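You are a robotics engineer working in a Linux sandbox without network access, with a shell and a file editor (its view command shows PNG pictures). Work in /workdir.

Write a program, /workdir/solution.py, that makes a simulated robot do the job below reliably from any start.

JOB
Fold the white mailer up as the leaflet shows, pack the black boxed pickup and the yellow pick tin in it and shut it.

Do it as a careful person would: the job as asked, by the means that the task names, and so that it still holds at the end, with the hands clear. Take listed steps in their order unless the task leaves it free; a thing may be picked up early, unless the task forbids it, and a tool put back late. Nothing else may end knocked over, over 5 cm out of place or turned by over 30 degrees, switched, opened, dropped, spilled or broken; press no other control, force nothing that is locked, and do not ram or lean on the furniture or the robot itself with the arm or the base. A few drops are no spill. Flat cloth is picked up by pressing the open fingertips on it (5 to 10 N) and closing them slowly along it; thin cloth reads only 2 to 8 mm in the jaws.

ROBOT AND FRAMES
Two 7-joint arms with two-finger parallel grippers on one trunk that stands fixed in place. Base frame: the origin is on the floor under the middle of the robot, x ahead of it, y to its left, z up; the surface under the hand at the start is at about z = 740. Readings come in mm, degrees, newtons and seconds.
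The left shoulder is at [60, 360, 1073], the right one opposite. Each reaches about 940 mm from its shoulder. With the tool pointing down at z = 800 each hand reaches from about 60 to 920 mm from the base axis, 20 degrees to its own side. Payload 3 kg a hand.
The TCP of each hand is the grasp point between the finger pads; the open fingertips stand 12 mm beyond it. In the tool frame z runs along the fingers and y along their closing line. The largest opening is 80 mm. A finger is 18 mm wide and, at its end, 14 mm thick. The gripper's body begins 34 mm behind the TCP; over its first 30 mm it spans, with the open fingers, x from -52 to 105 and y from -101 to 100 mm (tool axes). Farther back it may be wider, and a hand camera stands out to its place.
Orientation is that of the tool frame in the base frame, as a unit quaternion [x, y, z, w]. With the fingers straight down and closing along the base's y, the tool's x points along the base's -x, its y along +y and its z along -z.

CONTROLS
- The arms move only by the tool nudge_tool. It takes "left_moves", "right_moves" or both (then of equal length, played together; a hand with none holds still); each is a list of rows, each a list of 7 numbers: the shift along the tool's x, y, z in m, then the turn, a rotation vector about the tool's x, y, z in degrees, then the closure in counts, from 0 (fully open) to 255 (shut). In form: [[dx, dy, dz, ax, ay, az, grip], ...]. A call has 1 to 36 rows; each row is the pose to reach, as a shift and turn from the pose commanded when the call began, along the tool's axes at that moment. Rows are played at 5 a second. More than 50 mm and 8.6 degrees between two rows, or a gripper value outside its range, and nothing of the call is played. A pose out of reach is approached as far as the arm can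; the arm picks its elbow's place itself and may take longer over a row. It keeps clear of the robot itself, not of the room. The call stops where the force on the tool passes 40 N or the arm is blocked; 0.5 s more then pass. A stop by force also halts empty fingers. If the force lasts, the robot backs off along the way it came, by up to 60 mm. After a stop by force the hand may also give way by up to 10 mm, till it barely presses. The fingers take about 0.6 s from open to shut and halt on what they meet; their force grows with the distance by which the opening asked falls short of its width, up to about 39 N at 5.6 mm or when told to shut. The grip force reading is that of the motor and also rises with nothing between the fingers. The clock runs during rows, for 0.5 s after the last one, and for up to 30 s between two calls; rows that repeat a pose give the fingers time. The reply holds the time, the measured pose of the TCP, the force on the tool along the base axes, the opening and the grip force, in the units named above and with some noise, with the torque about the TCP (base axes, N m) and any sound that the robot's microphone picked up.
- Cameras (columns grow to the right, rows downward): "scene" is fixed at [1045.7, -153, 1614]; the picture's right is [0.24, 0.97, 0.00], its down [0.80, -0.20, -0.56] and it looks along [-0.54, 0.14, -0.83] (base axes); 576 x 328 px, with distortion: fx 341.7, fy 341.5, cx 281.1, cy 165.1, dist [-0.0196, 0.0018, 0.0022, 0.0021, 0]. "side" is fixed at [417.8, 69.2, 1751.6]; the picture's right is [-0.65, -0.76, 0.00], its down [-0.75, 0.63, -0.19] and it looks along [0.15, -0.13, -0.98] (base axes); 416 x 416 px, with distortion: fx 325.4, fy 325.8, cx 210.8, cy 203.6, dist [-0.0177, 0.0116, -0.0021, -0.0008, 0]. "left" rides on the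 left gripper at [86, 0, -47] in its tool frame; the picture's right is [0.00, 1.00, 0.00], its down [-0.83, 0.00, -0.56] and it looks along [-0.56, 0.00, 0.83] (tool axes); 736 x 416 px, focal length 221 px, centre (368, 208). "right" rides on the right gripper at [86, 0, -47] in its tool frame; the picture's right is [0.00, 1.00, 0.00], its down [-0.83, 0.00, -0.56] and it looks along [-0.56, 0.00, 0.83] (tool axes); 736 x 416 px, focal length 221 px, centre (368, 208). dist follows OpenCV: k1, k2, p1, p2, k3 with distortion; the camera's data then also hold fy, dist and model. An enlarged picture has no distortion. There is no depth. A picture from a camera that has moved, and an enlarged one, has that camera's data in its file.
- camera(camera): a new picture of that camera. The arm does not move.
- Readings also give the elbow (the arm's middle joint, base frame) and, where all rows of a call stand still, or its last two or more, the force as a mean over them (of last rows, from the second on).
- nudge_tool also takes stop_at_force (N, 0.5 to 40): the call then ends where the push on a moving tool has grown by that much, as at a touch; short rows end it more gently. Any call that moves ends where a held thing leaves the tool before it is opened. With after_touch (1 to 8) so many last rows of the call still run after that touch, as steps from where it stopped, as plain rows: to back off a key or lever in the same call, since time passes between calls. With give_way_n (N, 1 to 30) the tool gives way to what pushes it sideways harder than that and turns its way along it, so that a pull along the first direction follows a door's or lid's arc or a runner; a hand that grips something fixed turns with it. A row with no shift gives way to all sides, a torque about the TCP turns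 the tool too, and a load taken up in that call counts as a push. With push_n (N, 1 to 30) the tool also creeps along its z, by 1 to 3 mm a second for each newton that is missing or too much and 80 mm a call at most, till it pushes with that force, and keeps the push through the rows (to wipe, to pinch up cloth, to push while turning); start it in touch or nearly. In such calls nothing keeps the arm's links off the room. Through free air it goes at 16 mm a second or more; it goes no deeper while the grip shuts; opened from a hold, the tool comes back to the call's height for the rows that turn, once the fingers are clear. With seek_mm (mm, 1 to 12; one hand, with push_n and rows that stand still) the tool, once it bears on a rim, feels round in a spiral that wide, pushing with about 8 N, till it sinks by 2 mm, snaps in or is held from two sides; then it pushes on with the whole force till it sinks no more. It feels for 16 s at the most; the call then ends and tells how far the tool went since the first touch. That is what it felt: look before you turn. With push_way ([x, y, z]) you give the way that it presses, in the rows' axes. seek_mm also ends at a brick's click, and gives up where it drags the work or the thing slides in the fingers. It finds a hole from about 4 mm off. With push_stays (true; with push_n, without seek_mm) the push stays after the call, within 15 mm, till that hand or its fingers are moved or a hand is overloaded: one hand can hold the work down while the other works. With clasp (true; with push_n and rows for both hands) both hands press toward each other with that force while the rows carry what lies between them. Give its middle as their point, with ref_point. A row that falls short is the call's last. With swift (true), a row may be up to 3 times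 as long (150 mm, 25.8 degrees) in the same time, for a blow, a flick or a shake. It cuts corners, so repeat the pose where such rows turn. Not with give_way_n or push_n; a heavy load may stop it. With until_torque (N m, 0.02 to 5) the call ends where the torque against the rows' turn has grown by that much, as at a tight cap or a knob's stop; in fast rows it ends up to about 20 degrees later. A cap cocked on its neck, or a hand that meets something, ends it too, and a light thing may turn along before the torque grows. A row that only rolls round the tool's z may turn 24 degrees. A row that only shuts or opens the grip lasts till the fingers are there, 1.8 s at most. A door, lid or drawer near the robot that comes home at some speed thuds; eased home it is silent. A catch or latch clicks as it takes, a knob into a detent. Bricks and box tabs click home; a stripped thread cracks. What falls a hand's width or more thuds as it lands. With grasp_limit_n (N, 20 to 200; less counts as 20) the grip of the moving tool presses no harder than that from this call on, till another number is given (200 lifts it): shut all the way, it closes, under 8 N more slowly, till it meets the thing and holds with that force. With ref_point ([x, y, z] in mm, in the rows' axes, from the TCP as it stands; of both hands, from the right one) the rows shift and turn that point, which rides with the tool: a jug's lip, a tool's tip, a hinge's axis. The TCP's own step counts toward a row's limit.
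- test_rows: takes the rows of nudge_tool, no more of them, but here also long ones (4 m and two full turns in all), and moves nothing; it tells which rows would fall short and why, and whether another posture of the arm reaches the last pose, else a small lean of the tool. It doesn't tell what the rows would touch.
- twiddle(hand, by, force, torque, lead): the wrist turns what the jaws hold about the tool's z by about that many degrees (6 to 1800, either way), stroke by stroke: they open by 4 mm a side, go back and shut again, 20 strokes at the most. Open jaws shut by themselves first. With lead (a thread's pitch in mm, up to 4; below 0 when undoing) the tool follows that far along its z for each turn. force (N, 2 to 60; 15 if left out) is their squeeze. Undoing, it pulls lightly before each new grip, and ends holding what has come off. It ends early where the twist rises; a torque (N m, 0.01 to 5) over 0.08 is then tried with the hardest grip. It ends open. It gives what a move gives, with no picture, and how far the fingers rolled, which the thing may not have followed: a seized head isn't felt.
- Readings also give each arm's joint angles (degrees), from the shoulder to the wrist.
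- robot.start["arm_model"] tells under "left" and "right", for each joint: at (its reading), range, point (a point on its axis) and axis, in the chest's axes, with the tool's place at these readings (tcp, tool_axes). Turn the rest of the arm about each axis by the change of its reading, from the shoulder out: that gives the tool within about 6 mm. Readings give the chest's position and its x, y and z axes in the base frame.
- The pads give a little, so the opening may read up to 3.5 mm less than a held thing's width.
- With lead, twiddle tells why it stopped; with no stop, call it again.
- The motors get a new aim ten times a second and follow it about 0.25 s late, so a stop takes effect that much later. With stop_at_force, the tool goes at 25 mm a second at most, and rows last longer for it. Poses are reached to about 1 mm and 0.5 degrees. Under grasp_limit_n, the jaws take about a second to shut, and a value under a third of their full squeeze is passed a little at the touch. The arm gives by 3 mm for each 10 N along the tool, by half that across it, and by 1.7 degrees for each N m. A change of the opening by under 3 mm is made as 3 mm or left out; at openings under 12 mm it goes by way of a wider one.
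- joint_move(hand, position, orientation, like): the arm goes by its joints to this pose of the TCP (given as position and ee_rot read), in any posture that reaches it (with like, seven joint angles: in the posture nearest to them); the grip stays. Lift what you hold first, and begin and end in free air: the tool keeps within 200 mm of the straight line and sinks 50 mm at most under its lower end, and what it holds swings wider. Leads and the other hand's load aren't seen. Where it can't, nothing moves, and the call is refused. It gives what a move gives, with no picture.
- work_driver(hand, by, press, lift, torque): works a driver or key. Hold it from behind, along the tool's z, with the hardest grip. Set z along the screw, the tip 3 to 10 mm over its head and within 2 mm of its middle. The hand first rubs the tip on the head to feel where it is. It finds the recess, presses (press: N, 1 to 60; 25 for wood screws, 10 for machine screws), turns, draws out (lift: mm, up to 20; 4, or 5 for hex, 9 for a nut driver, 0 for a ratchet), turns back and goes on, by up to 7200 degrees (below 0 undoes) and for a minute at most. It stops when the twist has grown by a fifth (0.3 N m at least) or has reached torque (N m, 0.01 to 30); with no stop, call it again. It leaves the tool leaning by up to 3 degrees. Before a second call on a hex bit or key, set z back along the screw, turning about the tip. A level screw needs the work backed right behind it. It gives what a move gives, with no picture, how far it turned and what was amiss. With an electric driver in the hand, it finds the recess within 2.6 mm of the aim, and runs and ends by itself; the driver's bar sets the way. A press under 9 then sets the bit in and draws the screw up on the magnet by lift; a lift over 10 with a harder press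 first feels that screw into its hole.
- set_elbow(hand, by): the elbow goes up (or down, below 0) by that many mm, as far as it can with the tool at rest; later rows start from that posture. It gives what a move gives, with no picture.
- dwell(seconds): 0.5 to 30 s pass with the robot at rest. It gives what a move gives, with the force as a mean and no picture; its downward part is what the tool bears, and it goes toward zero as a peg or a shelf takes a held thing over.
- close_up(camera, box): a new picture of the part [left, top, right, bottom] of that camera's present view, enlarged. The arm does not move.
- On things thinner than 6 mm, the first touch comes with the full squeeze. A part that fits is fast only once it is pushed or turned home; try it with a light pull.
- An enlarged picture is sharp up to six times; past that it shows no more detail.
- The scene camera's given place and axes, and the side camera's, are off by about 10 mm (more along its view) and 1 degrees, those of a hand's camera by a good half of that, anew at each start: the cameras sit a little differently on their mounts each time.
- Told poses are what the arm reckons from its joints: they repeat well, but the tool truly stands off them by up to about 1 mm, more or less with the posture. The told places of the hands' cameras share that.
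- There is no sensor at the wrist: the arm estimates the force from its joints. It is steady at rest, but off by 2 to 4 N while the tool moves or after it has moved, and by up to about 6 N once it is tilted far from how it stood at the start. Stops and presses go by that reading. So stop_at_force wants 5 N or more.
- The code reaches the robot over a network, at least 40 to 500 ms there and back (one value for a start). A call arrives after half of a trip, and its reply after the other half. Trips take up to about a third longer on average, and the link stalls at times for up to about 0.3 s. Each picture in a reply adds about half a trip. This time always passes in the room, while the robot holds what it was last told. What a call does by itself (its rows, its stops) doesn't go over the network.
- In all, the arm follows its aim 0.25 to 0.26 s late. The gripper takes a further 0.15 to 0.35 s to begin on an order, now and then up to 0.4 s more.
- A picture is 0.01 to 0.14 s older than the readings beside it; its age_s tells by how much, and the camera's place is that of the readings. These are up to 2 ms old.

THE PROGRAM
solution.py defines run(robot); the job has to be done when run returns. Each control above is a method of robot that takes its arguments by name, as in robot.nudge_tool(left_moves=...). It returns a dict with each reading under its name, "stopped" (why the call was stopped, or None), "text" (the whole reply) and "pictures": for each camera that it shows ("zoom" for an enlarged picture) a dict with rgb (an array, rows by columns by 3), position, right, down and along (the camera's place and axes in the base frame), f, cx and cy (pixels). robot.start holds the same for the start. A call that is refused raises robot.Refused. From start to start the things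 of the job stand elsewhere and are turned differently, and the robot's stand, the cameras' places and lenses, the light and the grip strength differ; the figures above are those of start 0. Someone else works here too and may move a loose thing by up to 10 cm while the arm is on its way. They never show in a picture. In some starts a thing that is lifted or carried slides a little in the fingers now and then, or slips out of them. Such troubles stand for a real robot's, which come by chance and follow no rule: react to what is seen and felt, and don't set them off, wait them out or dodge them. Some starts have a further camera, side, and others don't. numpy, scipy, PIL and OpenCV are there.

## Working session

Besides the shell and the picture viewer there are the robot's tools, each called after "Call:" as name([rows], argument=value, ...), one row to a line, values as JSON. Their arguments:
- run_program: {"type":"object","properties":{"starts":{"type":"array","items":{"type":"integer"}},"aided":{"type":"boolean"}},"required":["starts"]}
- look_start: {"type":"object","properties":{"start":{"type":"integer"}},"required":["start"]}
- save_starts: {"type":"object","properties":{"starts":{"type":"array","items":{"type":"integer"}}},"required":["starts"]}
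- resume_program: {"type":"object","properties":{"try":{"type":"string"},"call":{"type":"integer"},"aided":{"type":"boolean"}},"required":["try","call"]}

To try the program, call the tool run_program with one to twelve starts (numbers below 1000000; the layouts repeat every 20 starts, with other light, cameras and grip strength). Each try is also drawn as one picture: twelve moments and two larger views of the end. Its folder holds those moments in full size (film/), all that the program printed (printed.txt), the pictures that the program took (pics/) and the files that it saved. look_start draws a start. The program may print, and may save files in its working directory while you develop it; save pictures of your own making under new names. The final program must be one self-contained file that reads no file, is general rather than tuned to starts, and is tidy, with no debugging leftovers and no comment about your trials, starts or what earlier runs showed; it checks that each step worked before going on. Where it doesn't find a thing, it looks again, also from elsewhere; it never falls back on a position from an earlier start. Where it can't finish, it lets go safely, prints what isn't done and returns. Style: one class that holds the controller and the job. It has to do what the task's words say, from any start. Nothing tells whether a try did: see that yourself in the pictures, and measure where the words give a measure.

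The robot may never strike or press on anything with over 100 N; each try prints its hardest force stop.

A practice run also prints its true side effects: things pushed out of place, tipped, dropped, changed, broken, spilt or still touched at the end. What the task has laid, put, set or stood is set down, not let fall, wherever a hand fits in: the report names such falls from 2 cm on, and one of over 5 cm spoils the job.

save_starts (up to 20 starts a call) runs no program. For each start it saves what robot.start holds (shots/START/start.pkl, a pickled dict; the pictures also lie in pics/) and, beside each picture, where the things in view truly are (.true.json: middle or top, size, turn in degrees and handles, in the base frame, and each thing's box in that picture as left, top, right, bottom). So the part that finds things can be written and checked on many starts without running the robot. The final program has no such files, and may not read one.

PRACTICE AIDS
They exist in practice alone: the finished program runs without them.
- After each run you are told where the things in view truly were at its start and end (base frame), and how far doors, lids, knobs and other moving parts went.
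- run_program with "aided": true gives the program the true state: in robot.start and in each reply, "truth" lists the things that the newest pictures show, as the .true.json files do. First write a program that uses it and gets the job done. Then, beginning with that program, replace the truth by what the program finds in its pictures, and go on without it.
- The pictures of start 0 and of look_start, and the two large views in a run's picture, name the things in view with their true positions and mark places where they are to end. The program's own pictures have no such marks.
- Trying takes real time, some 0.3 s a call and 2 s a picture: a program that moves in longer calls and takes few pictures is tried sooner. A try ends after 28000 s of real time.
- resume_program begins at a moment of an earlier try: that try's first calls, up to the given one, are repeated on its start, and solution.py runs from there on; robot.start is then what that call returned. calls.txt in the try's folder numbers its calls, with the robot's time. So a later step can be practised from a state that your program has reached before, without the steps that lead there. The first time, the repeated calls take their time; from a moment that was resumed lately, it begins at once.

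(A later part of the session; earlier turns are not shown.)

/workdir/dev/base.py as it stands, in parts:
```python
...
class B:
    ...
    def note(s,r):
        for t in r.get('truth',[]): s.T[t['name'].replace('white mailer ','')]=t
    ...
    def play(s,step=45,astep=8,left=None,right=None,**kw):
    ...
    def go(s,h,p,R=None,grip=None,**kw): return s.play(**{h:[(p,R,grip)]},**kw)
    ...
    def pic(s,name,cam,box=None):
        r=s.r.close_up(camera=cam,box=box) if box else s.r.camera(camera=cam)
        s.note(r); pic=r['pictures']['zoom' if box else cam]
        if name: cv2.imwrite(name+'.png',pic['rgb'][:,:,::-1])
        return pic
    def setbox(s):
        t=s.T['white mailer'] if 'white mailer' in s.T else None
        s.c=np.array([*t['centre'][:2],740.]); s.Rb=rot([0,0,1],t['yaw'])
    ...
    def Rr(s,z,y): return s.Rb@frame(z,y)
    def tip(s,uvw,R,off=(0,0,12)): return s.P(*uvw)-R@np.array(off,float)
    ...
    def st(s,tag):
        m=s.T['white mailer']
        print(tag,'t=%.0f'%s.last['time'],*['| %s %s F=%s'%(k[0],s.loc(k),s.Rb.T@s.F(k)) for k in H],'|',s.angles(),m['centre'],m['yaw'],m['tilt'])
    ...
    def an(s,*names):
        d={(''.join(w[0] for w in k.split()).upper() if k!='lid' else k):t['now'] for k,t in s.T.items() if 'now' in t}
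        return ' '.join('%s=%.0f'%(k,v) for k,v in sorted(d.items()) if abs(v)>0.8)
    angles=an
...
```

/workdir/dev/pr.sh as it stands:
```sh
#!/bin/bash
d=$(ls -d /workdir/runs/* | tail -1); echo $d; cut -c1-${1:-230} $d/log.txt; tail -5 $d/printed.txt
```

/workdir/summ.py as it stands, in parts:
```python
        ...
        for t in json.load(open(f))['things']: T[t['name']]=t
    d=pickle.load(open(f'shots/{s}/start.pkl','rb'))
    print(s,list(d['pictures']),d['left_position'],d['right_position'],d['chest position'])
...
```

```bash
cd /workdir; dev/pr.sh | grep .
```

```text
/workdir/runs/007_start1
STOP stopped in row 4 (left hand): touch
held t=6 | l [-39.8  25.    8. ] F=[-0.1 -3.9 15.8] | r [  40.3 -128.6    9.8] F=[ 1.4 -1.1 -0.8] |  [405.0, 94.0, 741.0] -86.0 0
pre1.5 t=10 | l [-40.3  25.8   7.8] F=[-1.1 -2.3 14.4] | r [  40.5 -120.8    0.1] F=[ 2.3 -1.9  1.3] |  [406.0, 94.0, 741.0] -86.0 0
arc10 t=11 | l [-40.3  26.    7.8] F=[-0.8 -2.2 14.6] | r [  40.3 -119.5   10.2] F=[ 0.7 -0.3 -0.8] | FW=1 [406.0, 94.0, 741.0] -86.0 0
pre3.0 t=15 | l [-40.4  26.2   7.8] F=[-1.  -1.4 14.8] | r [  41.  -119.7    0.3] F=[ 2.8 -2.7 -0.7] |  [407.0, 94.0, 741.0] -86.0 0
arc10 t=17 | l [-40.4  26.3   7.8] F=[-1.  -1.3 14.5] | r [  40.4 -118.    10.1] F=[ 1.   0.5 -1.2] | FW=1 [407.0, 94.0, 741.0] -86.0 0
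STOP stopped in row 3 (right hand): the force on the tool passed its limit at 40 N (the readings are from after the stop); the commanded pose is now the measured one
pre4.0 t=19 | l [-40.4  26.3   8. ] F=[ 0.7 -0.5  1.3] | r [  40.7 -127.     0.1] F=[ 0.6  0.4 -0.8] | FW=1 [407.0, 94.0, 741.0] -86.0 0
arc10 t=21 | l [-40.5  26.3   8.1] F=[ 0.1 -0.9  1.8] | r [  39.7 -116.2   10.4] F=[ 2.   0.1 -0.7] | FW=1 [409.0, 94.0, 741.0] -85.0 0
push t=25 | l [-40.4  26.3   8.1] F=[ 0.3 -0.9  0.9] | r [ 39.  -74.5  39.9] F=[ 2.3 -0.3 -0.3] | FW=1 [409.0, 94.0, 741.0] -85.0 0
rel t=26 | l [-40.4  26.3   8.1] F=[ 0.9 -0.5  0.5] | r [  39.4 -124.6   39.9] F=[1.8 2.5 0.2] | FW=1 [409.0, 94.0, 741.0] -85.0 0
push t=30 | l [-40.4  26.3   8.1] F=[ 0.6 -1.1  1.5] | r [ 39.9 -62.3  40.3] F=[ 1.   1.2 -0.1] | FW=1 [409.0, 94.0, 741.0] -85.0 0
rel t=32 | l [-40.4  26.3   8.1] F=[ 0.8 -0.8  0.5] | r [  39.  -125.    40.3] F=[ 1.8  1.  -0.1] | FW=1 [409.0, 94.0, 741.0] -85.0 0
push t=36 | l [-40.4  26.3   8.1] F=[ 0.6 -1.3  1.7] | r [ 39.3 -50.1  39.6] F=[ 1.7  0.3 -0.9] | FW=1 [409.0, 94.0, 741.0] -85.0 0
rel t=38 | l [-40.4  26.3   8.1] F=[ 1.  -0.7  0.7] | r [  39.6 -125.3   40.5] F=[0.7 1.5 0.2] | FW=1 [409.0, 94.0, 741.0] -85.0 0
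push t=43 | l [-40.4  26.3   8.1] F=[ 0.9 -1.3  1.5] | r [ 39.4 -39.7  40. ] F=[ 3.2  1.6 -1.3] | FW=1 [409.0, 94.0, 741.0] -85.0 0
rel t=45 | l [-40.4  26.5   8.4] F=[ 1.  -0.7  1.1] | r [  39.4 -125.7   40.4] F=[ 1.7  0.4 -0.6] | FW=1 [410.0, 94.0, 741.0] -85.0 0
push t=50 | l [-40.5  26.5   8.4] F=[ 0.4 -0.8  0.9] | r [ 39.3 -25.   40. ] F=[ 2.1  0.1 -0.3] | FW=1 [410.0, 94.0, 741.0] -85.0 0
rel t=52 | l [-40.4  26.4   8.4] F=[ 1.  -0.6  0.4] | r [  39.8 -124.7   39.8] F=[ 1.5  1.1 -1.4] | FW=1 [410.0, 94.0, 741.0] -85.0 0
wait t=63 | l [-40.4  26.4   8.4] F=[ 0.5 -1.   1. ] | r [  39.8 -124.7   39.6] F=[ 1.4  0.9 -1.4] | FW=1 [410.0, 94.0, 741.0] -85.0 0
```

```bash
cd /workdir; sed -i "s/'%s=%.0f'%(k,v) for k,v in sorted(d.items()) if abs(v)>0.8/'%s=%.1f'%(k,v) for k,v in sorted(d.items()) if abs(v)>0.25/" dev/base.py
cat dev/base.py > solution.py; cat >> solution.py <<'E'
def run(robot):
    b=B(robot); b.setbox()
    RL=b.Rr([0.4,-0.2,-0.9],[-0.5,-0.85,0])
    RR=b.Rr([0,0,-1],[-1,0,0])
    b.play(left=[(b.tip((-40,25,150),RL),RL,255),(b.tip((-40,25,14),RL),RL,255)],right=[(b.tip((40,-130,150),RR),RR,255),(b.tip((40,-124,10),RR),RR,255)])
    b.go('left',b.tip((-40,25,0),RL),step=2,stop_at_force=8)
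    b.go('left',b.cmd['left'][0]+[0,0,-7],step=2); b.st('held')
    w0=0.9
    b.go('right',b.tip((40,-124,w0),RR),step=3); b.st('low')
    for v in(-122,-120,-118,-116):
        b.go('right',b.tip((40,v,w0),RR),step=1); b.st('in')
    for w in(1.5,2,2.5,3,4,5,7,10,14):
        b.go('right',b.tip((40,-116+w*w/117,w),RR),step=1); b.st('up')
        if w==2.5: b.pic('e0','right',[290,130,450,230])
    if b.T['front wall']['now']>5:
        v0=-116
        def arc(a): 
            a=np.radians(a); return (b.tip((40,v0+58.5*(1-np.cos(a)),w0+58.5*np.sin(a)),RR),RR)
        for a0 in range(15,60,15):
            b.play(right=[arc(a) for a in np.arange(a0,a0+15.1,2.5)])
            b.st('arc%d'%(a0+15))
        for v in(-75,-62,-50,-40,-25):
            b.go('right',b.tip((40,v,40),RR),step=4); b.st('push')
            b.go('right',b.tip((40,-125,40),RR),step=15); b.st('rel')
        b.last=robot.dwell(seconds=10); b.note(b.last); b.st('wait')
E
```

```text
(no output)
```

Call:
run_program(starts=[1], aided=true)

```text
start 1: the program ran to its end; ended at 22 s after 18 calls; force stops 0; side effects: mailer is still touched; picture: runs/008_start1/film.png
truly, at the start (base frame, mm): white mailer middle [405.0, 94.0, 741.0], turned -86.0 degrees; black boxed pickup middle [483.0, 349.0, 749.0], turned -71.0 degrees; white mailer inside top [409.0, 94.0, 743.0], turned -86.0 degrees; yellow pick tin middle [458.0, -303.0, 748.0], turned -120.0 degrees; white mailer right back ear middle [494.0, -9.0, 741.0], turned to 0.0 degrees (shut 90.0, open 0.0); white mailer left inner wall middle [393.0, 276.0, 741.0], turned to 0.0 degrees (shut 90.0, open 0.0); white mailer right lid wing middle [577.0, 6.0, 741.0], turned to 0.0 degrees (shut 90.0, open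 0.0); white mailer left back ear middle [480.0, 207.0, 741.0], turned to 0.0 degrees (shut 90.0, open 0.0); white mailer right inner wall middle [417.0, -89.0, 741.0], turned to 0.0 degrees (shut 90.0, open 0.0); white mailer left wall top middle [395.0, 244.0, 741.0], turned to 0.0 degrees (shut 90.0, open 0.0); white mailer right wall top middle [415.0, -57.0, 741.0], turned to 0.0 degrees (shut 90.0, open 0.0); white mailer left outer wall middle [397.0, 211.0, 741.0], turned to -0.0 degrees (shut 90.0, open 0.0); white mailer right outer wall middle [413.0, -24.0, 741.0], turned to -0.0 degrees (shut 90.0, open 0.0); white mailer left lid wing middle [564.0, 203.0, 741.0], turned to 0.0 degrees (shut 90.0, open 0.0); white mailer back wall middle [488.0, 99.0, 741.0], turned to -0.0 degrees (shut 90.0, open 0.0); white mailer left front ear middle [316.0, 196.0, 741.0], turned to -0.0 degrees (shut 90.0, open 0.0)
truly, at the end (base frame, mm): white mailer middle [408.0, 94.0, 741.0], turned -85.0 degrees; black boxed pickup middle [483.0, 349.0, 749.0], turned -71.0 degrees; white mailer inside top [412.0, 94.0, 743.0], turned -85.0 degrees; yellow pick tin middle [458.0, -303.0, 748.0], turned -120.0 degrees; white mailer front wall middle [325.0, 87.0, 742.0], turned to 1.2 degrees (shut 90.0, open 0.0); white mailer back wall middle [491.0, 101.0, 741.0], turned to 0.0 degrees (shut 90.0, open 0.0); white mailer left outer wall middle [398.0, 211.0, 742.0], turned to 0.0 degrees (shut 90.0, open 0.0); white mailer right front ear middle [335.0, -21.0, 742.0], turned to 0.0 degrees (shut 90.0, open 0.0); white mailer left back ear middle [480.0, 209.0, 742.0], turned to 0.0 degrees (shut 90.0, open 0.0); white mailer left wall top middle [395.0, 244.0, 742.0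], turned to -0.0 degrees (shut 90.0, open 0.0); white mailer left front ear middle [317.0, 195.0, 742.0], turned to 0.0 degrees (shut 90.0, open 0.0); white mailer left inner wall middle [392.0, 276.0, 742.0], turned to -0.0 degrees (shut 90.0, open 0.0); white mailer right outer wall middle [418.0, -24.0, 742.0], turned to 0.0 degrees (shut 90.0, open 0.0); white mailer lid middle [573.0, 108.0, 741.0], turned to -0.0 degrees (shut 90.0, open 0.0); white mailer left lid wing middle [565.0, 206.0, 742.0], turned to 0.0 degrees (shut 90.0, open 0.0); white mailer right back ear middle [499.0, -7.0, 742.0], turned to 0.0 degrees (shut 90.0, open 0.0)
truly, parts that move: white mailer right back ear turns from 90 (shut) to 0 (open) degrees: 0 at the start, 0 to 0 on the way, 0 at the end; white mailer left inner wall turns from 90 (shut) to 0 (open) degrees: 0 at the start, 0 to 0 on the way, -0 at the end; white mailer right lid wing turns from 90 (shut) to 0 (open) degrees: 0 at the start, 0 to 0 on the way, 0 at the end; white mailer left back ear turns from 90 (shut) to 0 (open) degrees: 0 at the start, 0 to 0 on the way, 0 at the end; white mailer right inner wall turns from 90 (shut) to 0 (open) degrees: 0 at the start, 0 to 0 on the way, 0 at the end; white mailer left wall top turns from 90 (shut) to 0 (open) degrees: 0 at the start, 0 to 0 on the way, -0 at the end; white mailer right wall top turns from 90 (shut) to 0 (open) degrees: 0 at the start, 0 to 0 on the way, 0 at the end; white mailer left outer wall turns from 90 (shut) to 0 (open) degrees: -0 at the start, -0 to -0 on the way, 0 at the end
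```

```bash
cd /workdir; dev/pr.sh | grep .
```

```text
/workdir/runs/008_start1
STOP stopped in row 5 (left hand): touch
held t=6 | l [-40.7  25.4   6.2] F=[-0.6 -4.4 21.9] | r [  40.2 -125.    10. ] F=[ 1.8 -0.9 -0.1] |  [405.0, 94.0, 741.0] -86.0 0
low t=8 | l [-40.7  25.3   6.2] F=[-0.4 -4.4 22. ] | r [  40.5 -125.     0.9] F=[ 1.8 -0.2 -1.5] |  [405.0, 94.0, 741.0] -86.0 0
in t=9 | l [-40.7  25.3   6.2] F=[-0.6 -4.4 22.2] | r [  40.1 -123.3    1.1] F=[ 2.  -0.3 -1.1] |  [405.0, 94.0, 741.0] -86.0 0
in t=10 | l [-40.6  25.5   6.2] F=[-0.6 -4.2 21.8] | r [  40.1 -122.2    0.6] F=[ 2.2 -2.5 -0.4] |  [405.0, 94.0, 741.0] -86.0 0
in t=11 | l [-40.9  25.7   6.6] F=[-0.5 -3.1 21. ] | r [  41.  -120.5    0.7] F=[ 2.6 -5.5 -1. ] |  [406.0, 94.0, 741.0] -86.0 0
in t=12 | l [-41.1  26.3   6.4] F=[-0.6 -1.2 20.3] | r [  41.2 -119.4    0.8] F=[ 4.4 -7.4  0.2] |  [407.0, 94.0, 741.0] -85.0 0
up t=13 | l [-41.1  26.4   6.4] F=[-0.6 -1.1 20.3] | r [  41.2 -119.4    0.8] F=[ 4.5 -7.2  0. ] |  [407.0, 94.0, 741.0] -85.0 0
up t=14 | l [-41.1  26.5   6.4] F=[-0.6 -0.9 20.2] | r [  41.4 -119.2    0.9] F=[ 4.4 -6.7 -2. ] |  [407.0, 94.0, 741.0] -85.0 0
up t=15 | l [-41.1  26.5   6.4] F=[-0.6 -0.8 20.1] | r [  41.5 -119.1    0.9] F=[ 4.5 -6.6 -1.7] |  [407.0, 94.0, 741.0] -85.0 0
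up t=16 | l [-41.1  26.6   6.4] F=[-0.5 -0.6 20.1] | r [  41.4 -119.     2. ] F=[ 3.8 -6.8 -2.1] | FW=1.1 [407.0, 94.0, 741.0] -85.0 0
up t=17 | l [-41.2  26.7   6.4] F=[-0.6 -0.3 19.9] | r [  41.7 -118.5    3. ] F=[ 3.7 -6.6 -2.5] | FW=2.0 [407.0, 94.0, 741.0] -85.0 0
up t=18 | l [-41.2  26.8   6.4] F=[-0.6 -0.1 19.9] | r [  41.7 -118.5    3.6] F=[ 3.4 -6.5 -3. ] | FW=2.8 [408.0, 94.0, 741.0] -85.0 0
up t=19 | l [-41.2  26.8   6.4] F=[-0.6 -0.2 20.3] | r [  40.4 -116.6    6.5] F=[ 0.6 -0.5 -1.9] | FW=1.2 [408.0, 94.0, 741.0] -85.0 0
up t=21 | l [-41.2  26.8   6.4] F=[-0.4 -0.1 19.9] | r [  40.2 -116.4   10.2] F=[ 1.4 -0.3 -1.7] | FW=1.2 [408.0, 94.0, 741.0] -85.0 0
up t=22 | l [-41.2  26.8   6.4] F=[-0.6 -0.2 20.5] | r [  40.8 -115.9   14. ] F=[ 1.5  0.3 -0.8] | FW=1.2 [408.0, 94.0, 741.0] -85.0 0
```

```bash
cd /workdir; cat dev/base.py > solution.py; cat >> solution.py <<'E'
def run(robot):
    b=B(robot); b.setbox()
    RL=b.Rr([0.55,0,-0.83],[0,-1,0])
    RR=b.Rr([0,0.04,-1],[0,-1,0])
    off=(0,40,12)
    b.play(left=[(b.tip((-30,0,150),RL),RL,255),(b.tip((-30,0,14),RL),RL,255)],right=[(b.tip((45,-130,150),RR,off),RR,0),(b.tip((45,-117,12),RR,off),RR,0)])
    b.go('left',b.tip((-30,0,0),RL),step=2,stop_at_force=8)
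    b.go('left',b.cmd['left'][0]+[0,0,-7],step=2); b.st('held')
    w0=1.2
    b.go('right',b.tip((45,-117,w0),RR,off),step=3); b.st('low')
    for v in(-112,-109,-107):
        b.go('right',b.tip((45,v,w0),RR,off),step=1); b.st('in')
    v0=-107
    for w in(3,4,5,6,7,8,10,14):
        b.go('right',b.tip((45,v0+w*w/117,w),RR,off),step=1); b.st('up')
        if w==4: b.pic('e0','right')
    if b.T['front wall']['now']>5:
        def arc(a): 
            a=np.radians(a); return (b.tip((45,v0+58.5*(1-np.cos(a)),w0+58.5*np.sin(a)),RR,off),RR)
        for a0 in range(15,45,10):
            b.play(right=[arc(a) for a in np.arange(a0,a0+10.1,2.5)])
            b.st('arc%d'%(a0+10))
        b.go('right',b.tip((45,-125,40),RR,off),step=15); b.st('rel')
E
```

```text
(no output)
```

Call:
run_program(starts=[1], aided=true)

```text
start 1: the program ran to its end; ended at 22 s after 16 calls; force stops 0; side effects: mailer is still touched; picture: runs/009_start1/film.png
truly, at the start (base frame, mm): white mailer middle [405.0, 94.0, 741.0], turned -86.0 degrees; black boxed pickup middle [483.0, 349.0, 749.0], turned -71.0 degrees; white mailer inside top [409.0, 94.0, 743.0], turned -86.0 degrees; yellow pick tin middle [458.0, -303.0, 748.0], turned -120.0 degrees; white mailer right back ear middle [494.0, -9.0, 741.0], turned to 0.0 degrees (shut 90.0, open 0.0); white mailer left inner wall middle [393.0, 276.0, 741.0], turned to 0.0 degrees (shut 90.0, open 0.0); white mailer right lid wing middle [577.0, 6.0, 741.0], turned to 0.0 degrees (shut 90.0, open 0.0); white mailer left back ear middle [480.0, 207.0, 741.0], turned to 0.0 degrees (shut 90.0, open 0.0); white mailer right inner wall middle [417.0, -89.0, 741.0], turned to 0.0 degrees (shut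 90.0, open 0.0); white mailer left wall top middle [395.0, 244.0, 741.0], turned to 0.0 degrees (shut 90.0, open 0.0); white mailer right wall top middle [415.0, -57.0, 741.0], turned to 0.0 degrees (shut 90.0, open 0.0); white mailer left outer wall middle [397.0, 211.0, 741.0], turned to -0.0 degrees (shut 90.0, open 0.0); white mailer right outer wall middle [413.0, -24.0, 741.0], turned to -0.0 degrees (shut 90.0, open 0.0); white mailer left lid wing middle [564.0, 203.0, 741.0], turned to 0.0 degrees (shut 90.0, open 0.0); white mailer back wall middle [488.0, 99.0, 741.0], turned to -0.0 degrees (shut 90.0, open 0.0); white mailer left front ear middle [316.0, 196.0, 741.0], turned to -0.0 degrees (shut 90.0, open 0.0)
truly, at the end (base frame, mm): white mailer middle [407.0, 94.0, 741.0], turned -85.0 degrees; black boxed pickup middle [483.0, 349.0, 749.0], turned -71.0 degrees; white mailer inside top [411.0, 95.0, 743.0], turned -85.0 degrees; yellow pick tin middle [458.0, -303.0, 748.0], turned -120.0 degrees; white mailer front wall middle [324.0, 87.0, 742.0], turned to 0.9 degrees (shut 90.0, open 0.0); white mailer right front ear middle [335.0, -21.0, 742.0], turned to 0.0 degrees (shut 90.0, open 0.0); white mailer left outer wall middle [397.0, 212.0, 742.0], turned to 0.0 degrees (shut 90.0, open 0.0); white mailer back wall middle [491.0, 101.0, 741.0], turned to 0.0 degrees (shut 90.0, open 0.0); white mailer right outer wall middle [417.0, -23.0, 742.0], turned to 0.0 degrees (shut 90.0, open 0.0); white mailer left back ear middle [480.0, 210.0, 742.0], turned to 0.0 degrees (shut 90.0, open 0.0); white mailer left front ear middle [316.0, 196.0, 742.0], turned to 0.0 degrees (shut 90.0, open 0.0); white mailer left wall top middle [395.0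, 245.0, 742.0], turned to -0.0 degrees (shut 90.0, open 0.0); white mailer right wall top middle [420.0, -56.0, 742.0], turned to -0.0 degrees (shut 90.0, open 0.0); white mailer left inner wall middle [392.0, 277.0, 742.0], turned to -0.0 degrees (shut 90.0, open 0.0); white mailer right inner wall middle [423.0, -88.0, 742.0], turned to -0.0 degrees (shut 90.0, open 0.0); white mailer right back ear middle [498.0, -7.0, 742.0], turned to 0.0 degrees (shut 90.0, open 0.0)
truly, parts that move: white mailer right back ear turns from 90 (shut) to 0 (open) degrees: 0 at the start, 0 to 0 on the way, 0 at the end; white mailer left inner wall turns from 90 (shut) to 0 (open) degrees: 0 at the start, 0 to 0 on the way, -0 at the end; white mailer right lid wing turns from 90 (shut) to 0 (open) degrees: 0 at the start, 0 to 0 on the way, 0 at the end; white mailer left back ear turns from 90 (shut) to 0 (open) degrees: 0 at the start, 0 to 0 on the way, 0 at the end; white mailer right inner wall turns from 90 (shut) to 0 (open) degrees: 0 at the start, 0 to 0 on the way, -0 at the end; white mailer left wall top turns from 90 (shut) to 0 (open) degrees: 0 at the start, 0 to 0 on the way, -0 at the end; white mailer right wall top turns from 90 (shut) to 0 (open) degrees: 0 at the start, 0 to 0 on the way, -0 at the end; white mailer left outer wall turns from 90 (shut) to 0 (open) degrees: -0 at the start, -0 to -0 on the way, 0 at the end
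```

```bash
cd /workdir; dev/pr.sh | grep .
```

```text
/workdir/runs/009_start1
STOP stopped in row 5 (left hand): the force on the tool changed by as much as was asked (hand on the other arm); the commanded pose now lies on the row's line, as far along as the tool got
held t=7 | l [-30.5   0.1   7.6] F=[-1.7 -6.5 21.5] | r [ 45.3 -77.5  13.5] F=[-0.4  0.1  0. ] |  [405.0, 93.0, 741.0] -86.0 0
low t=9 | l [-30.5   0.1   7.6] F=[-2.1 -6.3 21.4] | r [ 46.  -77.8   2.4] F=[2.3 0.6 1.1] |  [405.0, 93.0, 741.0] -86.0 0
in t=10 | l [-30.5   0.2   7.7] F=[-2.2 -5.5 21.2] | r [ 45.3 -73.4   3. ] F=[ 3.  -2.6  1.5] |  [405.0, 93.0, 741.0] -86.0 0
in t=11 | l [-31.    0.9   7.6] F=[-4.2 -4.6 21. ] | r [ 45.8 -72.    3.1] F=[ 4.3 -5.2  0.6] |  [406.0, 94.0, 741.0] -86.0 0
in t=12 | l [-31.5   1.4   7.8] F=[-4.9 -2.3 20. ] | r [ 46.  -70.3   2.9] F=[ 5.7 -6.4  1.4] |  [407.0, 94.0, 741.0] -85.0 0
up t=14 | l [-31.5   1.5   7.8] F=[-4.8 -2.5 20.6] | r [ 46.2 -70.1   3.3] F=[ 3.2 -5.4 -0.3] | FW=0.3 [407.0, 94.0, 741.0] -85.0 0
up t=15 | l [-31.6   1.6   7.8] F=[-5.5 -2.2 20.7] | r [ 46.2 -69.7   4. ] F=[ 4.7 -5.3 -0.7] | FW=1.1 [407.0, 94.0, 741.0] -85.0 0
up t=16 | l [-31.6   1.6   7.7] F=[-5.6 -2.2 20.8] | r [ 46.2 -69.7   4.4] F=[ 4.8 -3.9 -1.2] | FW=1.8 [407.0, 94.0, 741.0] -85.0 0
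up t=17 | l [-31.5   1.6   7.8] F=[-5.6 -2.1 21.1] | r [ 46.1 -69.7   5.6] F=[ 4.9 -3.4 -1.4] | FW=2.8 [407.0, 94.0, 741.0] -85.0 0
up t=18 | l [-31.5   1.6   7.8] F=[-4.3 -1.9 19.7] | r [ 45.9 -69.6   6.6] F=[ 4.4 -3.5 -0.9] | FW=3.5 [407.0, 94.0, 741.0] -85.0 0
up t=19 | l [-31.5   1.6   7.7] F=[-4.5 -2.4 20.9] | r [ 46.  -66.4   9.8] F=[ 1.6  1.1 -0.1] | FW=0.9 [407.0, 94.0, 741.0] -85.0 0
up t=20 | l [-31.5   1.6   7.7] F=[-4.4 -2.5 20.7] | r [ 46.  -66.6  11.1] F=[1.8 1.1 0.2] | FW=0.9 [407.0, 94.0, 741.0] -85.0 0
up t=22 | l [-31.4   1.6   7.7] F=[-4.2 -2.5 20.9] | r [ 45.7 -65.7  15.2] F=[ 2.4  2.3 -0.7] | FW=0.9 [407.0, 94.0, 741.0] -85.0 0
```

```bash
cd /workdir; cat dev/base.py > solution.py; cat >> solution.py <<'E'
def run(robot):
    b=B(robot); b.setbox()
    RL=b.Rr([0.25,-0.3,-0.9],[-0.7,-0.7,0])
    RR=b.Rr([0,0,-1],[-1,0,0])
    b.play(left=[(b.tip((20,25,150),RL),RL,255),(b.tip((20,25,14),RL),RL,255)],right=[(b.tip((30,-130,150),RR),RR,255),(b.tip((30,-124,10),RR),RR,255)])
    b.go('left',b.tip((20,25,0),RL),step=2,stop_at_force=8)
    b.go('left',b.cmd['left'][0]+[0,0,-9],step=2); b.st('held')
    w0=1.0
    b.go('right',b.tip((30,-124,w0),RR),step=3); b.st('low')
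    v0=-110
    for v,w in((-120,1.2),(-117,2),(-114,2.7),(v0,3.6)):
        b.go('right',b.tip((30,v,w),RR),step=1); b.st('in')
    for w in(5,6,7,8,9,10,12,14,17):
        b.go('right',b.tip((30,v0+(w-3)**2/117,w),RR),step=1); b.st('up')
    if b.T['front wall']['now']>5:
        def arc(a): 
            a=np.radians(a); return (b.tip((30,v0+58.5*(1-np.cos(a)),3+58.5*np.sin(a)),RR),RR)
        for a0 in range(15,60,15):
            b.play(right=[arc(a) for a in np.arange(a0,a0+15.1,2.5)])
            b.st('arc%d'%(a0+15))
        for v in(-75,-62,-50,-40,-25):
            b.go('right',b.tip((30,v,40),RR),step=4); b.st('push')
            b.go('right',b.tip((30,-125,40),RR),step=15); b.st('rel')
        b.last=robot.dwell(seconds=10); b.note(b.last); b.st('wait')
E
```

```text
(no output)
```

Call:
run_program(starts=[1], aided=true)

```text
start 1: the program ran to its end; ended at 25 s after 17 calls; force stops 1, the hardest at 40 N; side effects: mailer is still touched; picture: runs/010_start1/film.png
truly, at the start (base frame, mm): white mailer middle [405.0, 94.0, 741.0], turned -86.0 degrees; black boxed pickup middle [483.0, 349.0, 749.0], turned -71.0 degrees; white mailer inside top [409.0, 94.0, 743.0], turned -86.0 degrees; yellow pick tin middle [458.0, -303.0, 748.0], turned -120.0 degrees; white mailer right back ear middle [494.0, -9.0, 741.0], turned to 0.0 degrees (shut 90.0, open 0.0); white mailer left inner wall middle [393.0, 276.0, 741.0], turned to 0.0 degrees (shut 90.0, open 0.0); white mailer right lid wing middle [577.0, 6.0, 741.0], turned to 0.0 degrees (shut 90.0, open 0.0); white mailer left back ear middle [480.0, 207.0, 741.0], turned to 0.0 degrees (shut 90.0, open 0.0); white mailer right inner wall middle [417.0, -89.0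, 741.0], turned to 0.0 degrees (shut 90.0, open 0.0); white mailer left wall top middle [395.0, 244.0, 741.0], turned to 0.0 degrees (shut 90.0, open 0.0); white mailer right wall top middle [415.0, -57.0, 741.0], turned to 0.0 degrees (shut 90.0, open 0.0); white mailer left outer wall middle [397.0, 211.0, 741.0], turned to -0.0 degrees (shut 90.0, open 0.0); white mailer right outer wall middle [413.0, -24.0, 741.0], turned to -0.0 degrees (shut 90.0, open 0.0); white mailer left lid wing middle [564.0, 203.0, 741.0], turned to 0.0 degrees (shut 90.0, open 0.0); white mailer back wall middle [488.0, 99.0, 741.0], turned to -0.0 degrees (shut 90.0, open 0.0); white mailer left front ear middle [316.0, 196.0, 741.0], turned to -0.0 degrees (shut 90.0, open 0.0)
truly, at the end (base frame, mm): white mailer middle [413.0, 92.0, 741.0], turned -85.0 degrees; black boxed pickup middle [483.0, 349.0, 749.0], turned -71.0 degrees; white mailer inside top [417.0, 93.0, 743.0], turned -85.0 degrees; yellow pick tin middle [458.0, -303.0, 748.0], turned -120.0 degrees; white mailer front wall middle [330.0, 85.0, 742.0], turned to 0.0 degrees (shut 90.0, open 0.0); white mailer back wall middle [496.0, 100.0, 741.0], turned to -0.0 degrees (shut 90.0, open 0.0); white mailer right front ear middle [340.0, -23.0, 742.0], turned to 0.0 degrees (shut 90.0, open 0.0); white mailer right outer wall middle [423.0, -25.0, 742.0], turned to 0.0 degrees (shut 90.0, open 0.0); white mailer right back ear middle [504.0, -9.0, 742.0], turned to 0.0 degrees (shut 90.0, open 0.0); white mailer left back ear middle [485.0, 208.0, 742.0], turned to 0.0 degrees (shut 90.0, open 0.0); white mailer left outer wall middle [403.0, 210.0, 742.0], turned to 0.0 degrees (shut 90.0, open 0.0); white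 mailer right wall top middle [426.0, -58.0, 742.0], turned to -0.0 degrees (shut 90.0, open 0.0); white mailer lid middle [578.0, 107.0, 742.0], turned to 0.0 degrees (shut 90.0, open 0.0); white mailer left front ear middle [322.0, 194.0, 742.0], turned to 0.0 degrees (shut 90.0, open 0.0); white mailer right lid wing middle [587.0, 8.0, 742.0], turned to 0.0 degrees (shut 90.0, open 0.0); white mailer left wall top middle [400.0, 243.0, 742.0], turned to -0.0 degrees (shut 90.0, open 0.0)
truly, parts that move: white mailer right back ear turns from 90 (shut) to 0 (open) degrees: 0 at the start, 0 to 0 on the way, 0 at the end; white mailer left inner wall turns from 90 (shut) to 0 (open) degrees: 0 at the start, 0 to 0 on the way, 0 at the end; white mailer right lid wing turns from 90 (shut) to 0 (open) degrees: 0 at the start, 0 to 0 on the way, 0 at the end; white mailer left back ear turns from 90 (shut) to 0 (open) degrees: 0 at the start, 0 to 0 on the way, 0 at the end; white mailer right inner wall turns from 90 (shut) to 0 (open) degrees: 0 at the start, 0 to 0 on the way, -0 at the end; white mailer left wall top turns from 90 (shut) to 0 (open) degrees: 0 at the start, 0 to 0 on the way, -0 at the end; white mailer right wall top turns from 90 (shut) to 0 (open) degrees: 0 at the start, 0 to 0 on the way, -0 at the end; white mailer left outer wall turns from 90 (shut) to 0 (open) degrees: -0 at the start, -0 to -0 on the way, 0 at the end
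```

```bash
cd /workdir; dev/pr.sh | grep .
```

```text
/workdir/runs/010_start1
STOP stopped in row 6 (left hand): touch
held t=6 | l [19.9 25.2  6. ] F=[-3.4 -8.1 25.9] | r [  30.  -124.8   10.3] F=[ 2.  -0.2  0.8] |  [405.0, 94.0, 741.0] -86.0 0
low t=8 | l [20.1 25.3  6. ] F=[-3.2 -8.2 25.8] | r [  30.  -124.7    1.3] F=[ 2.1 -0.  -0.5] |  [405.0, 94.0, 741.0] -86.0 0
in t=9 | l [20.1 25.4  6. ] F=[-3.1 -7.7 25.7] | r [  29.8 -121.9    1.8] F=[ 1.7 -2.2  0. ] |  [405.0, 94.0, 741.0] -86.0 0
in t=11 | l [20.1 27.2  5.9] F=[-2.1 -4.6 24.8] | r [  30.7 -119.6    2.2] F=[ 1.8 -6.2 -0.6] |  [407.0, 93.0, 741.0] -86.0 0
in t=12 | l [20.2 28.3  5.9] F=[-1.8 -2.1 22.5] | r [  30.5 -118.     2. ] F=[ 1.6 -7.8 -0.7] |  [409.0, 93.0, 741.0] -86.0 0
STOP stopped in row 5 (left hand): the force on the tool passed its limit at 40 N (the readings are from after the stop); the commanded pose is now the measured one
in t=14 | l [19.3 30.1  7. ] F=[-1.5 -1.2  1.1] | r [  31.3 -115.     2.3] F=[ 1.4  1.  -2. ] |  [413.0, 92.0, 742.0] -85.0 0
up t=16 | l [19.8 30.5  6.6] F=[-1.9 -1.7  1.9] | r [  29.8 -111.     5.2] F=[ 0.1  0.3 -1. ] |  [413.0, 92.0, 741.0] -85.0 0
up t=17 | l [19.8 30.5  6.6] F=[-1.8 -1.6  1.8] | r [  30.  -111.2    6.3] F=[ 0.5  1.3 -0.8] |  [413.0, 92.0, 741.0] -85.0 0
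up t=18 | l [19.8 30.5  6.6] F=[-1.8 -1.6  2. ] | r [  30.1 -111.1    7.2] F=[ 0.8  0.8 -1.3] |  [413.0, 92.0, 741.0] -85.0 0
up t=19 | l [19.8 30.5  6.6] F=[-1.7 -1.6  1.8] | r [  29.8 -110.6    7.6] F=[ 1.2  0.2 -1.3] |  [413.0, 92.0, 741.0] -85.0 0
up t=20 | l [19.8 30.5  6.6] F=[-1.8 -1.6  1.9] | r [  29.6 -110.8    8.6] F=[ 0.9  0.5 -1.4] |  [413.0, 92.0, 741.0] -85.0 0
up t=21 | l [19.8 30.5  6.6] F=[-1.7 -1.5  2. ] | r [  29.9 -110.7    9.6] F=[ 1.1  0.5 -1.2] |  [413.0, 92.0, 741.0] -85.0 0
up t=22 | l [19.8 30.5  6.6] F=[-1.7 -1.5  1.9] | r [  30.1 -109.8   11.9] F=[ 0.9  0.4 -1.2] |  [413.0, 92.0, 741.0] -85.0 0
up t=24 | l [19.8 30.5  6.6] F=[-1.8 -1.5  2. ] | r [  30.2 -109.7   14. ] F=[ 0.8  0.3 -1.3] |  [413.0, 92.0, 741.0] -85.0 0
up t=25 | l [19.8 30.5  6.6] F=[-1.8 -1.7  1.9] | r [  30.  -108.8   16.8] F=[ 1.4  0.2 -0.8] |  [413.0, 92.0, 741.0] -85.0 0
```

```bash
cd /workdir; cat > dev/cam.py <<'E'
import numpy as np,cv2
def proj(pic,X):
    d=X-pic['position']; z=d@pic['along']; z=np.where(z>1,z,np.nan)
    x=(d@pic['right'])/z; y=(d@pic['down'])/z
    if 'dist' in pic:
        k1,k2,p1,p2,k3=pic['dist']; r=np.minimum(x*x+y*y,4); g=1+k1*r+k2*r*r+k3*r**3
        x,y=x*g+2*p1*x*y+p2*(r+2*x*x),y*g+p1*(r+2*y*y)+2*p2*x*y
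    return np.stack([pic['cx']+pic['f']*x,pic['cy']+pic.get('fy',pic['f'])*y],-1)
def plan(pic,X):
    q=np.nan_to_num(proj(pic,X),nan=-10).astype(np.float32)
    return cv2.remap(pic['rgb'],q[...,0]-.5,q[...,1]-.5,cv2.INTER_LINEAR)
E
python3 - <<'E'
import sys; sys.path.insert(0,'dev')
from cam import *
import pickle
xs=np.arange(1000,50,-3.); ys=np.arange(550,-650,-3.)
X=np.stack(np.broadcast_arrays(xs[:,None],ys[None,:],740.),-1)
T=[]
for s in range(20):
    d=pickle.load(open(f'shots/{s}/start.pkl','rb'))
    im=plan(d['pictures']['scene'],X).copy()
    for x in range(200,1000,100):
        r=int((1000-x)/3); cv2.line(im,(0,r),(400,r),(0,255,255),1) if x in(300,) else cv2.line(im,(0,r),(15,r),(0,255,255),1)
    cv2.putText(im,str(s),(20,20),0,.7,(255,255,0),2); T.append(im)
cv2.imwrite('/tmp/a.png',np.vstack([np.hstack(T[i*4:i*4+4]) for i in range(5)])[:,:,::-1])
E
```

```text
(no output)
```

View /tmp/a.png

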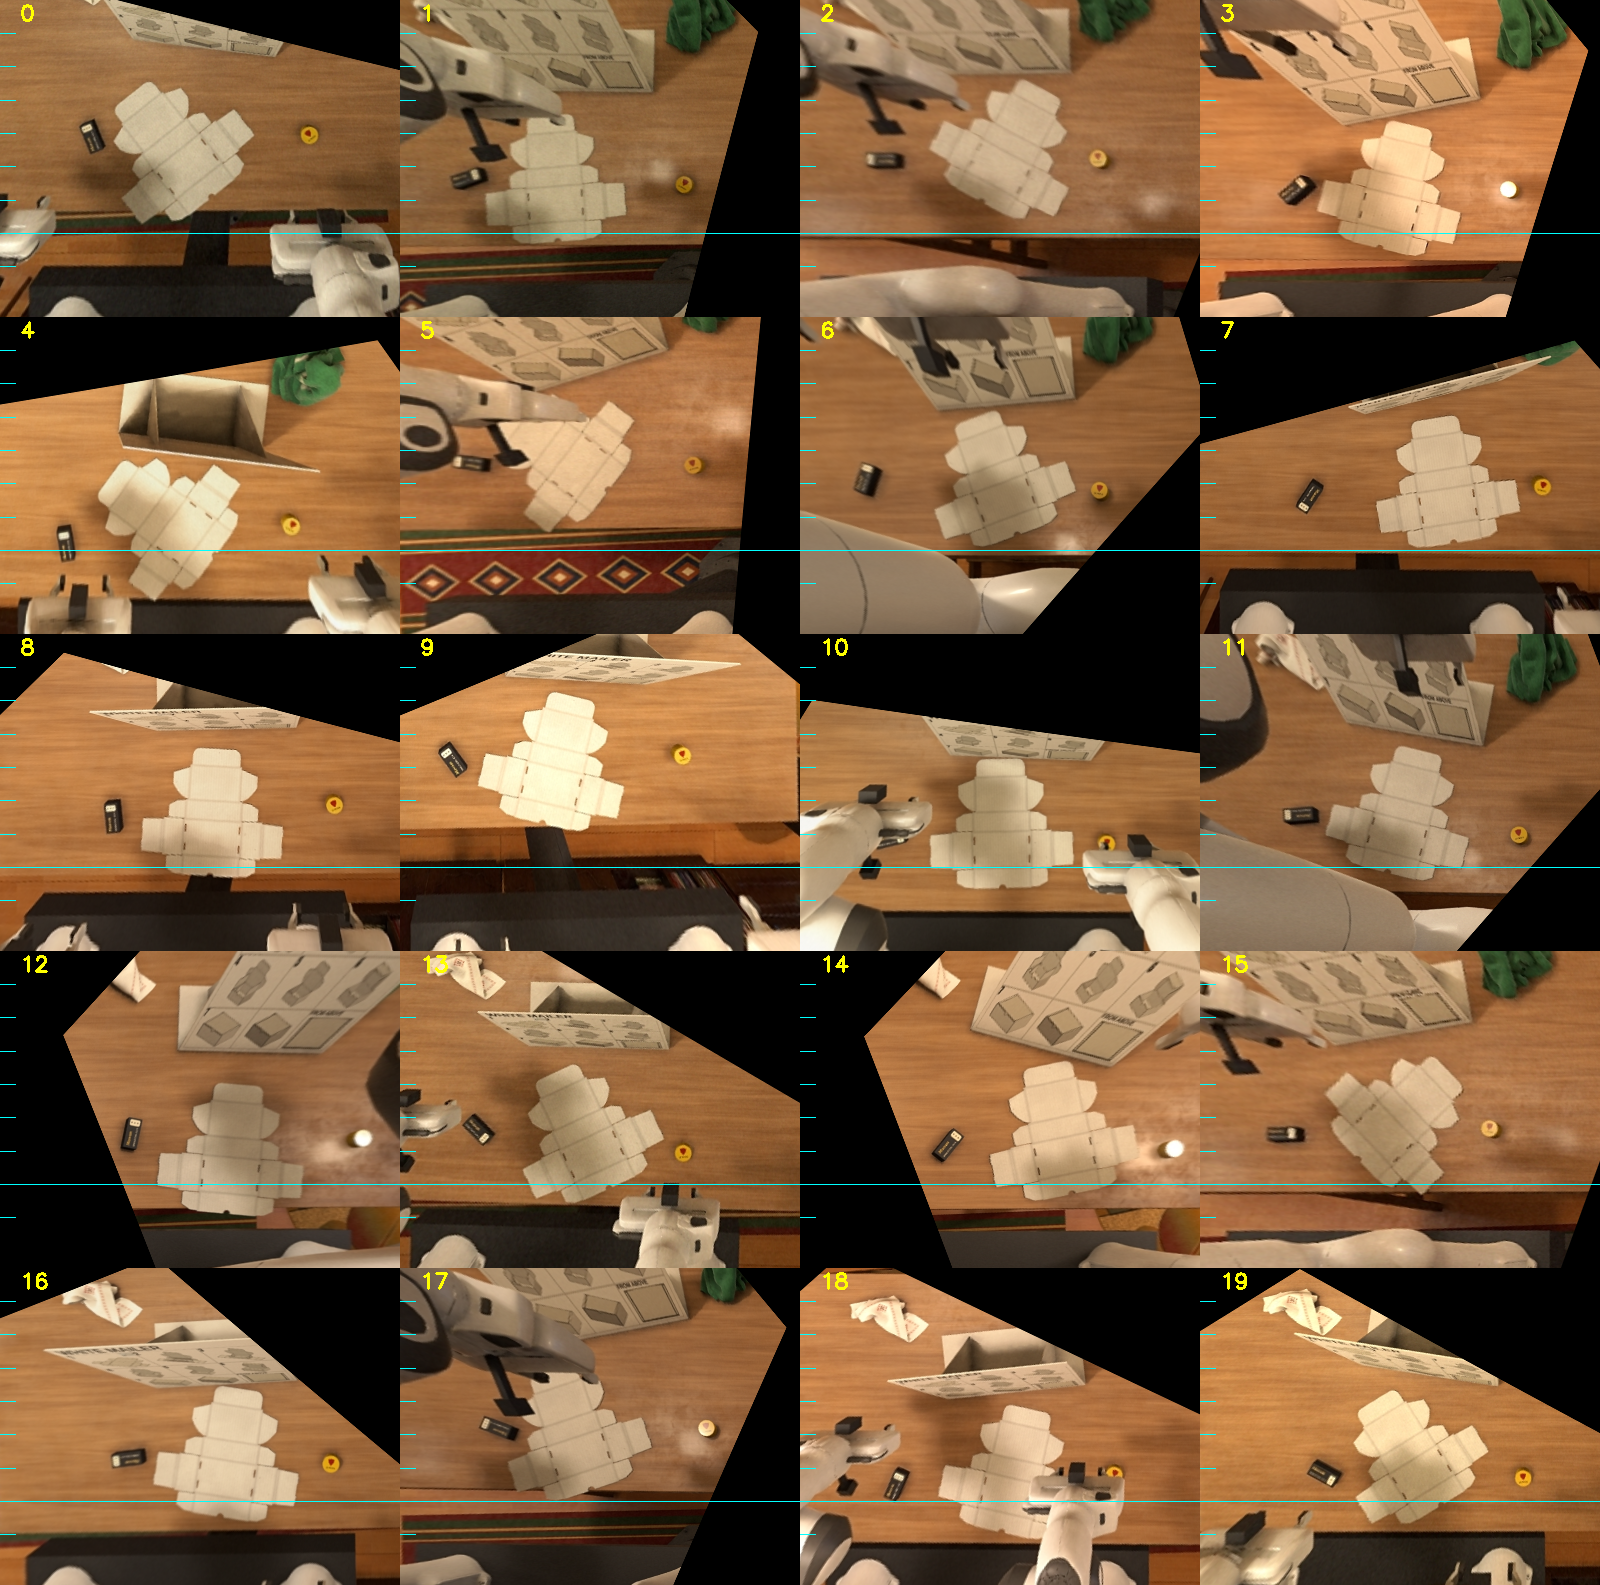

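```bash
cd /workdir
cat dev/base.py > solution.py; cat >> solution.py <<'E'
def run(robot):
    b=B(robot); b.setbox()
    RL=b.Rr([0.25,-0.3,-0.9],[-0.7,-0.7,0])
    RR=b.Rr([0,0,-1],[-1,0,0])
    b.play(left=[(b.tip((20,25,150),RL),RL,255),(b.tip((20,25,14),RL),RL,255)],right=[(b.tip((30,-130,150),RR),RR,255),(b.tip((30,-124,10),RR),RR,255)])
    b.go('left',b.tip((20,25,0),RL),step=2,stop_at_force=8)
    pl=b.cmd['left'][0]+b.Rb@[-1.5,-4,-7]
    b.go('left',pl,step=2); b.st('held')
    w0=1.0
    b.go('right',b.tip((30,-124,w0),RR),step=3); b.st('low')
    v0=-113
    for i,(v,w) in enumerate(((-120,1.2),(-117,2),(-115,2.5),(v0,3.2))):
        b.play(right=[(b.tip((30,v,w),RR),RR)],left=[(pl+b.Rb@[0,-1.3*(i+1),0],RL)],step=1); b.st('in')
    for w in(5,6,7,8,9,10,12,14,17):
        b.go('right',b.tip((30,v0+(w-3)**2/117,w),RR),step=1); b.st('up')
    if b.T['front wall']['now']>5:
        def arc(a): 
            a=np.radians(a); return (b.tip((30,v0-3+58.5*(1-np.cos(a)),3+58.5*np.sin(a)),RR),RR)
        for a0 in range(15,60,15):
            b.play(right=[arc(a) for a in np.arange(a0,a0+15.1,2.5)])
            b.st('arc%d'%(a0+15))
        for v in(-75,-62,-50,-40,-25):
            b.go('right',b.tip((30,v,40),RR),step=4); b.st('push')
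            b.go('right',b.tip((30,-125,40),RR),step=15); b.st('rel')
        b.last=robot.dwell(seconds=10); b.note(b.last); b.st('wait')
E
```

```text
(no output)
```

Call:
run_program(starts=[1], aided=true)

```text
start 1: the program ran to its end; ended at 25 s after 17 calls; force stops 1, the hardest at 40 N; side effects: mailer is still touched; picture: runs/011_start1/film.png
truly, at the start (base frame, mm): white mailer middle [405.0, 94.0, 741.0], turned -86.0 degrees; black boxed pickup middle [483.0, 349.0, 749.0], turned -71.0 degrees; white mailer inside top [409.0, 94.0, 743.0], turned -86.0 degrees; yellow pick tin middle [458.0, -303.0, 748.0], turned -120.0 degrees; white mailer right back ear middle [494.0, -9.0, 741.0], turned to 0.0 degrees (shut 90.0, open 0.0); white mailer left inner wall middle [393.0, 276.0, 741.0], turned to 0.0 degrees (shut 90.0, open 0.0); white mailer right lid wing middle [577.0, 6.0, 741.0], turned to 0.0 degrees (shut 90.0, open 0.0); white mailer left back ear middle [480.0, 207.0, 741.0], turned to 0.0 degrees (shut 90.0, open 0.0); white mailer right inner wall middle [417.0, -89.0, 741.0], turned to 0.0 degrees (shut 90.0, open 0.0); white mailer left wall top middle [395.0, 244.0, 741.0], turned to 0.0 degrees (shut 90.0, open 0.0); white mailer right wall top middle [415.0, -57.0, 741.0], turned to 0.0 degrees (shut 90.0, open 0.0); white mailer left outer wall middle [397.0, 211.0, 741.0], turned to -0.0 degrees (shut 90.0, open 0.0); white mailer right outer wall middle [413.0, -24.0, 741.0], turned to -0.0 degrees (shut 90.0, open 0.0); white mailer left lid wing middle [564.0, 203.0, 741.0], turned to 0.0 degrees (shut 90.0, open 0.0); white mailer back wall middle [488.0, 99.0, 741.0], turned to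 -0.0 degrees (shut 90.0, open 0.0); white mailer left front ear middle [316.0, 196.0, 741.0], turned to -0.0 degrees (shut 90.0, open 0.0)
truly, at the end (base frame, mm): white mailer middle [412.0, 93.0, 741.0], turned -85.0 degrees; black boxed pickup middle [483.0, 349.0, 749.0], turned -71.0 degrees; white mailer inside top [416.0, 94.0, 743.0], turned -85.0 degrees; yellow pick tin middle [458.0, -303.0, 748.0], turned -120.0 degrees; white mailer front wall middle [329.0, 86.0, 742.0], turned to 0.1 degrees (shut 90.0, open 0.0); white mailer back wall middle [495.0, 100.0, 741.0], turned to -0.0 degrees (shut 90.0, open 0.0); white mailer right front ear middle [339.0, -22.0, 742.0], turned to -0.0 degrees (shut 90.0, open 0.0); white mailer right outer wall middle [421.0, -24.0, 742.0], turned to 0.0 degrees (shut 90.0, open 0.0); white mailer right back ear middle [503.0, -8.0, 742.0], turned to 0.0 degrees (shut 90.0, open 0.0); white mailer left outer wall middle [402.0, 211.0, 742.0], turned to 0.1 degrees (shut 90.0, open 0.0); white mailer left back ear middle [484.0, 208.0, 742.0], turned to 0.0 degrees (shut 90.0, open 0.0); white mailer right wall top middle [424.0, -57.0, 742.0], turned to -0.0 degrees (shut 90.0, open 0.0); white mailer left front ear middle [321.0, 195.0, 742.0], turned to 0.1 degrees (shut 90.0, open 0.0); white mailer lid middle [576.0, 107.0, 742.0], turned to 0.0 degrees (shut 90.0, open 0.0); white mailer right lid wing middle [585.0, 9.0, 742.0], turned to 0.0 degrees (shut 90.0, open 0.0); white mailer left wall top middle [399.0, 244.0, 742.0], turned to -0.0 degrees (shut 90.0, open 0.0)
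truly, parts that move: white mailer right back ear turns from 90 (shut) to 0 (open) degrees: 0 at the start, 0 to 0 on the way, 0 at the end; white mailer left inner wall turns from 90 (shut) to 0 (open) degrees: 0 at the start, 0 to 0 on the way, 0 at the end; white mailer right lid wing turns from 90 (shut) to 0 (open) degrees: 0 at the start, 0 to 0 on the way, 0 at the end; white mailer left back ear turns from 90 (shut) to 0 (open) degrees: 0 at the start, 0 to 0 on the way, 0 at the end; white mailer right inner wall turns from 90 (shut) to 0 (open) degrees: 0 at the start, 0 to 0 on the way, -0 at the end; white mailer left wall top turns from 90 (shut) to 0 (open) degrees: 0 at the start, 0 to 0 on the way, -0 at the end; white mailer right wall top turns from 90 (shut) to 0 (open) degrees: 0 at the start, 0 to 0 on the way, -0 at the end; white mailer left outer wall turns from 90 (shut) to 0 (open) degrees: -0 at the start, -0 to 0.1 on the way, 0.1 at the end
```

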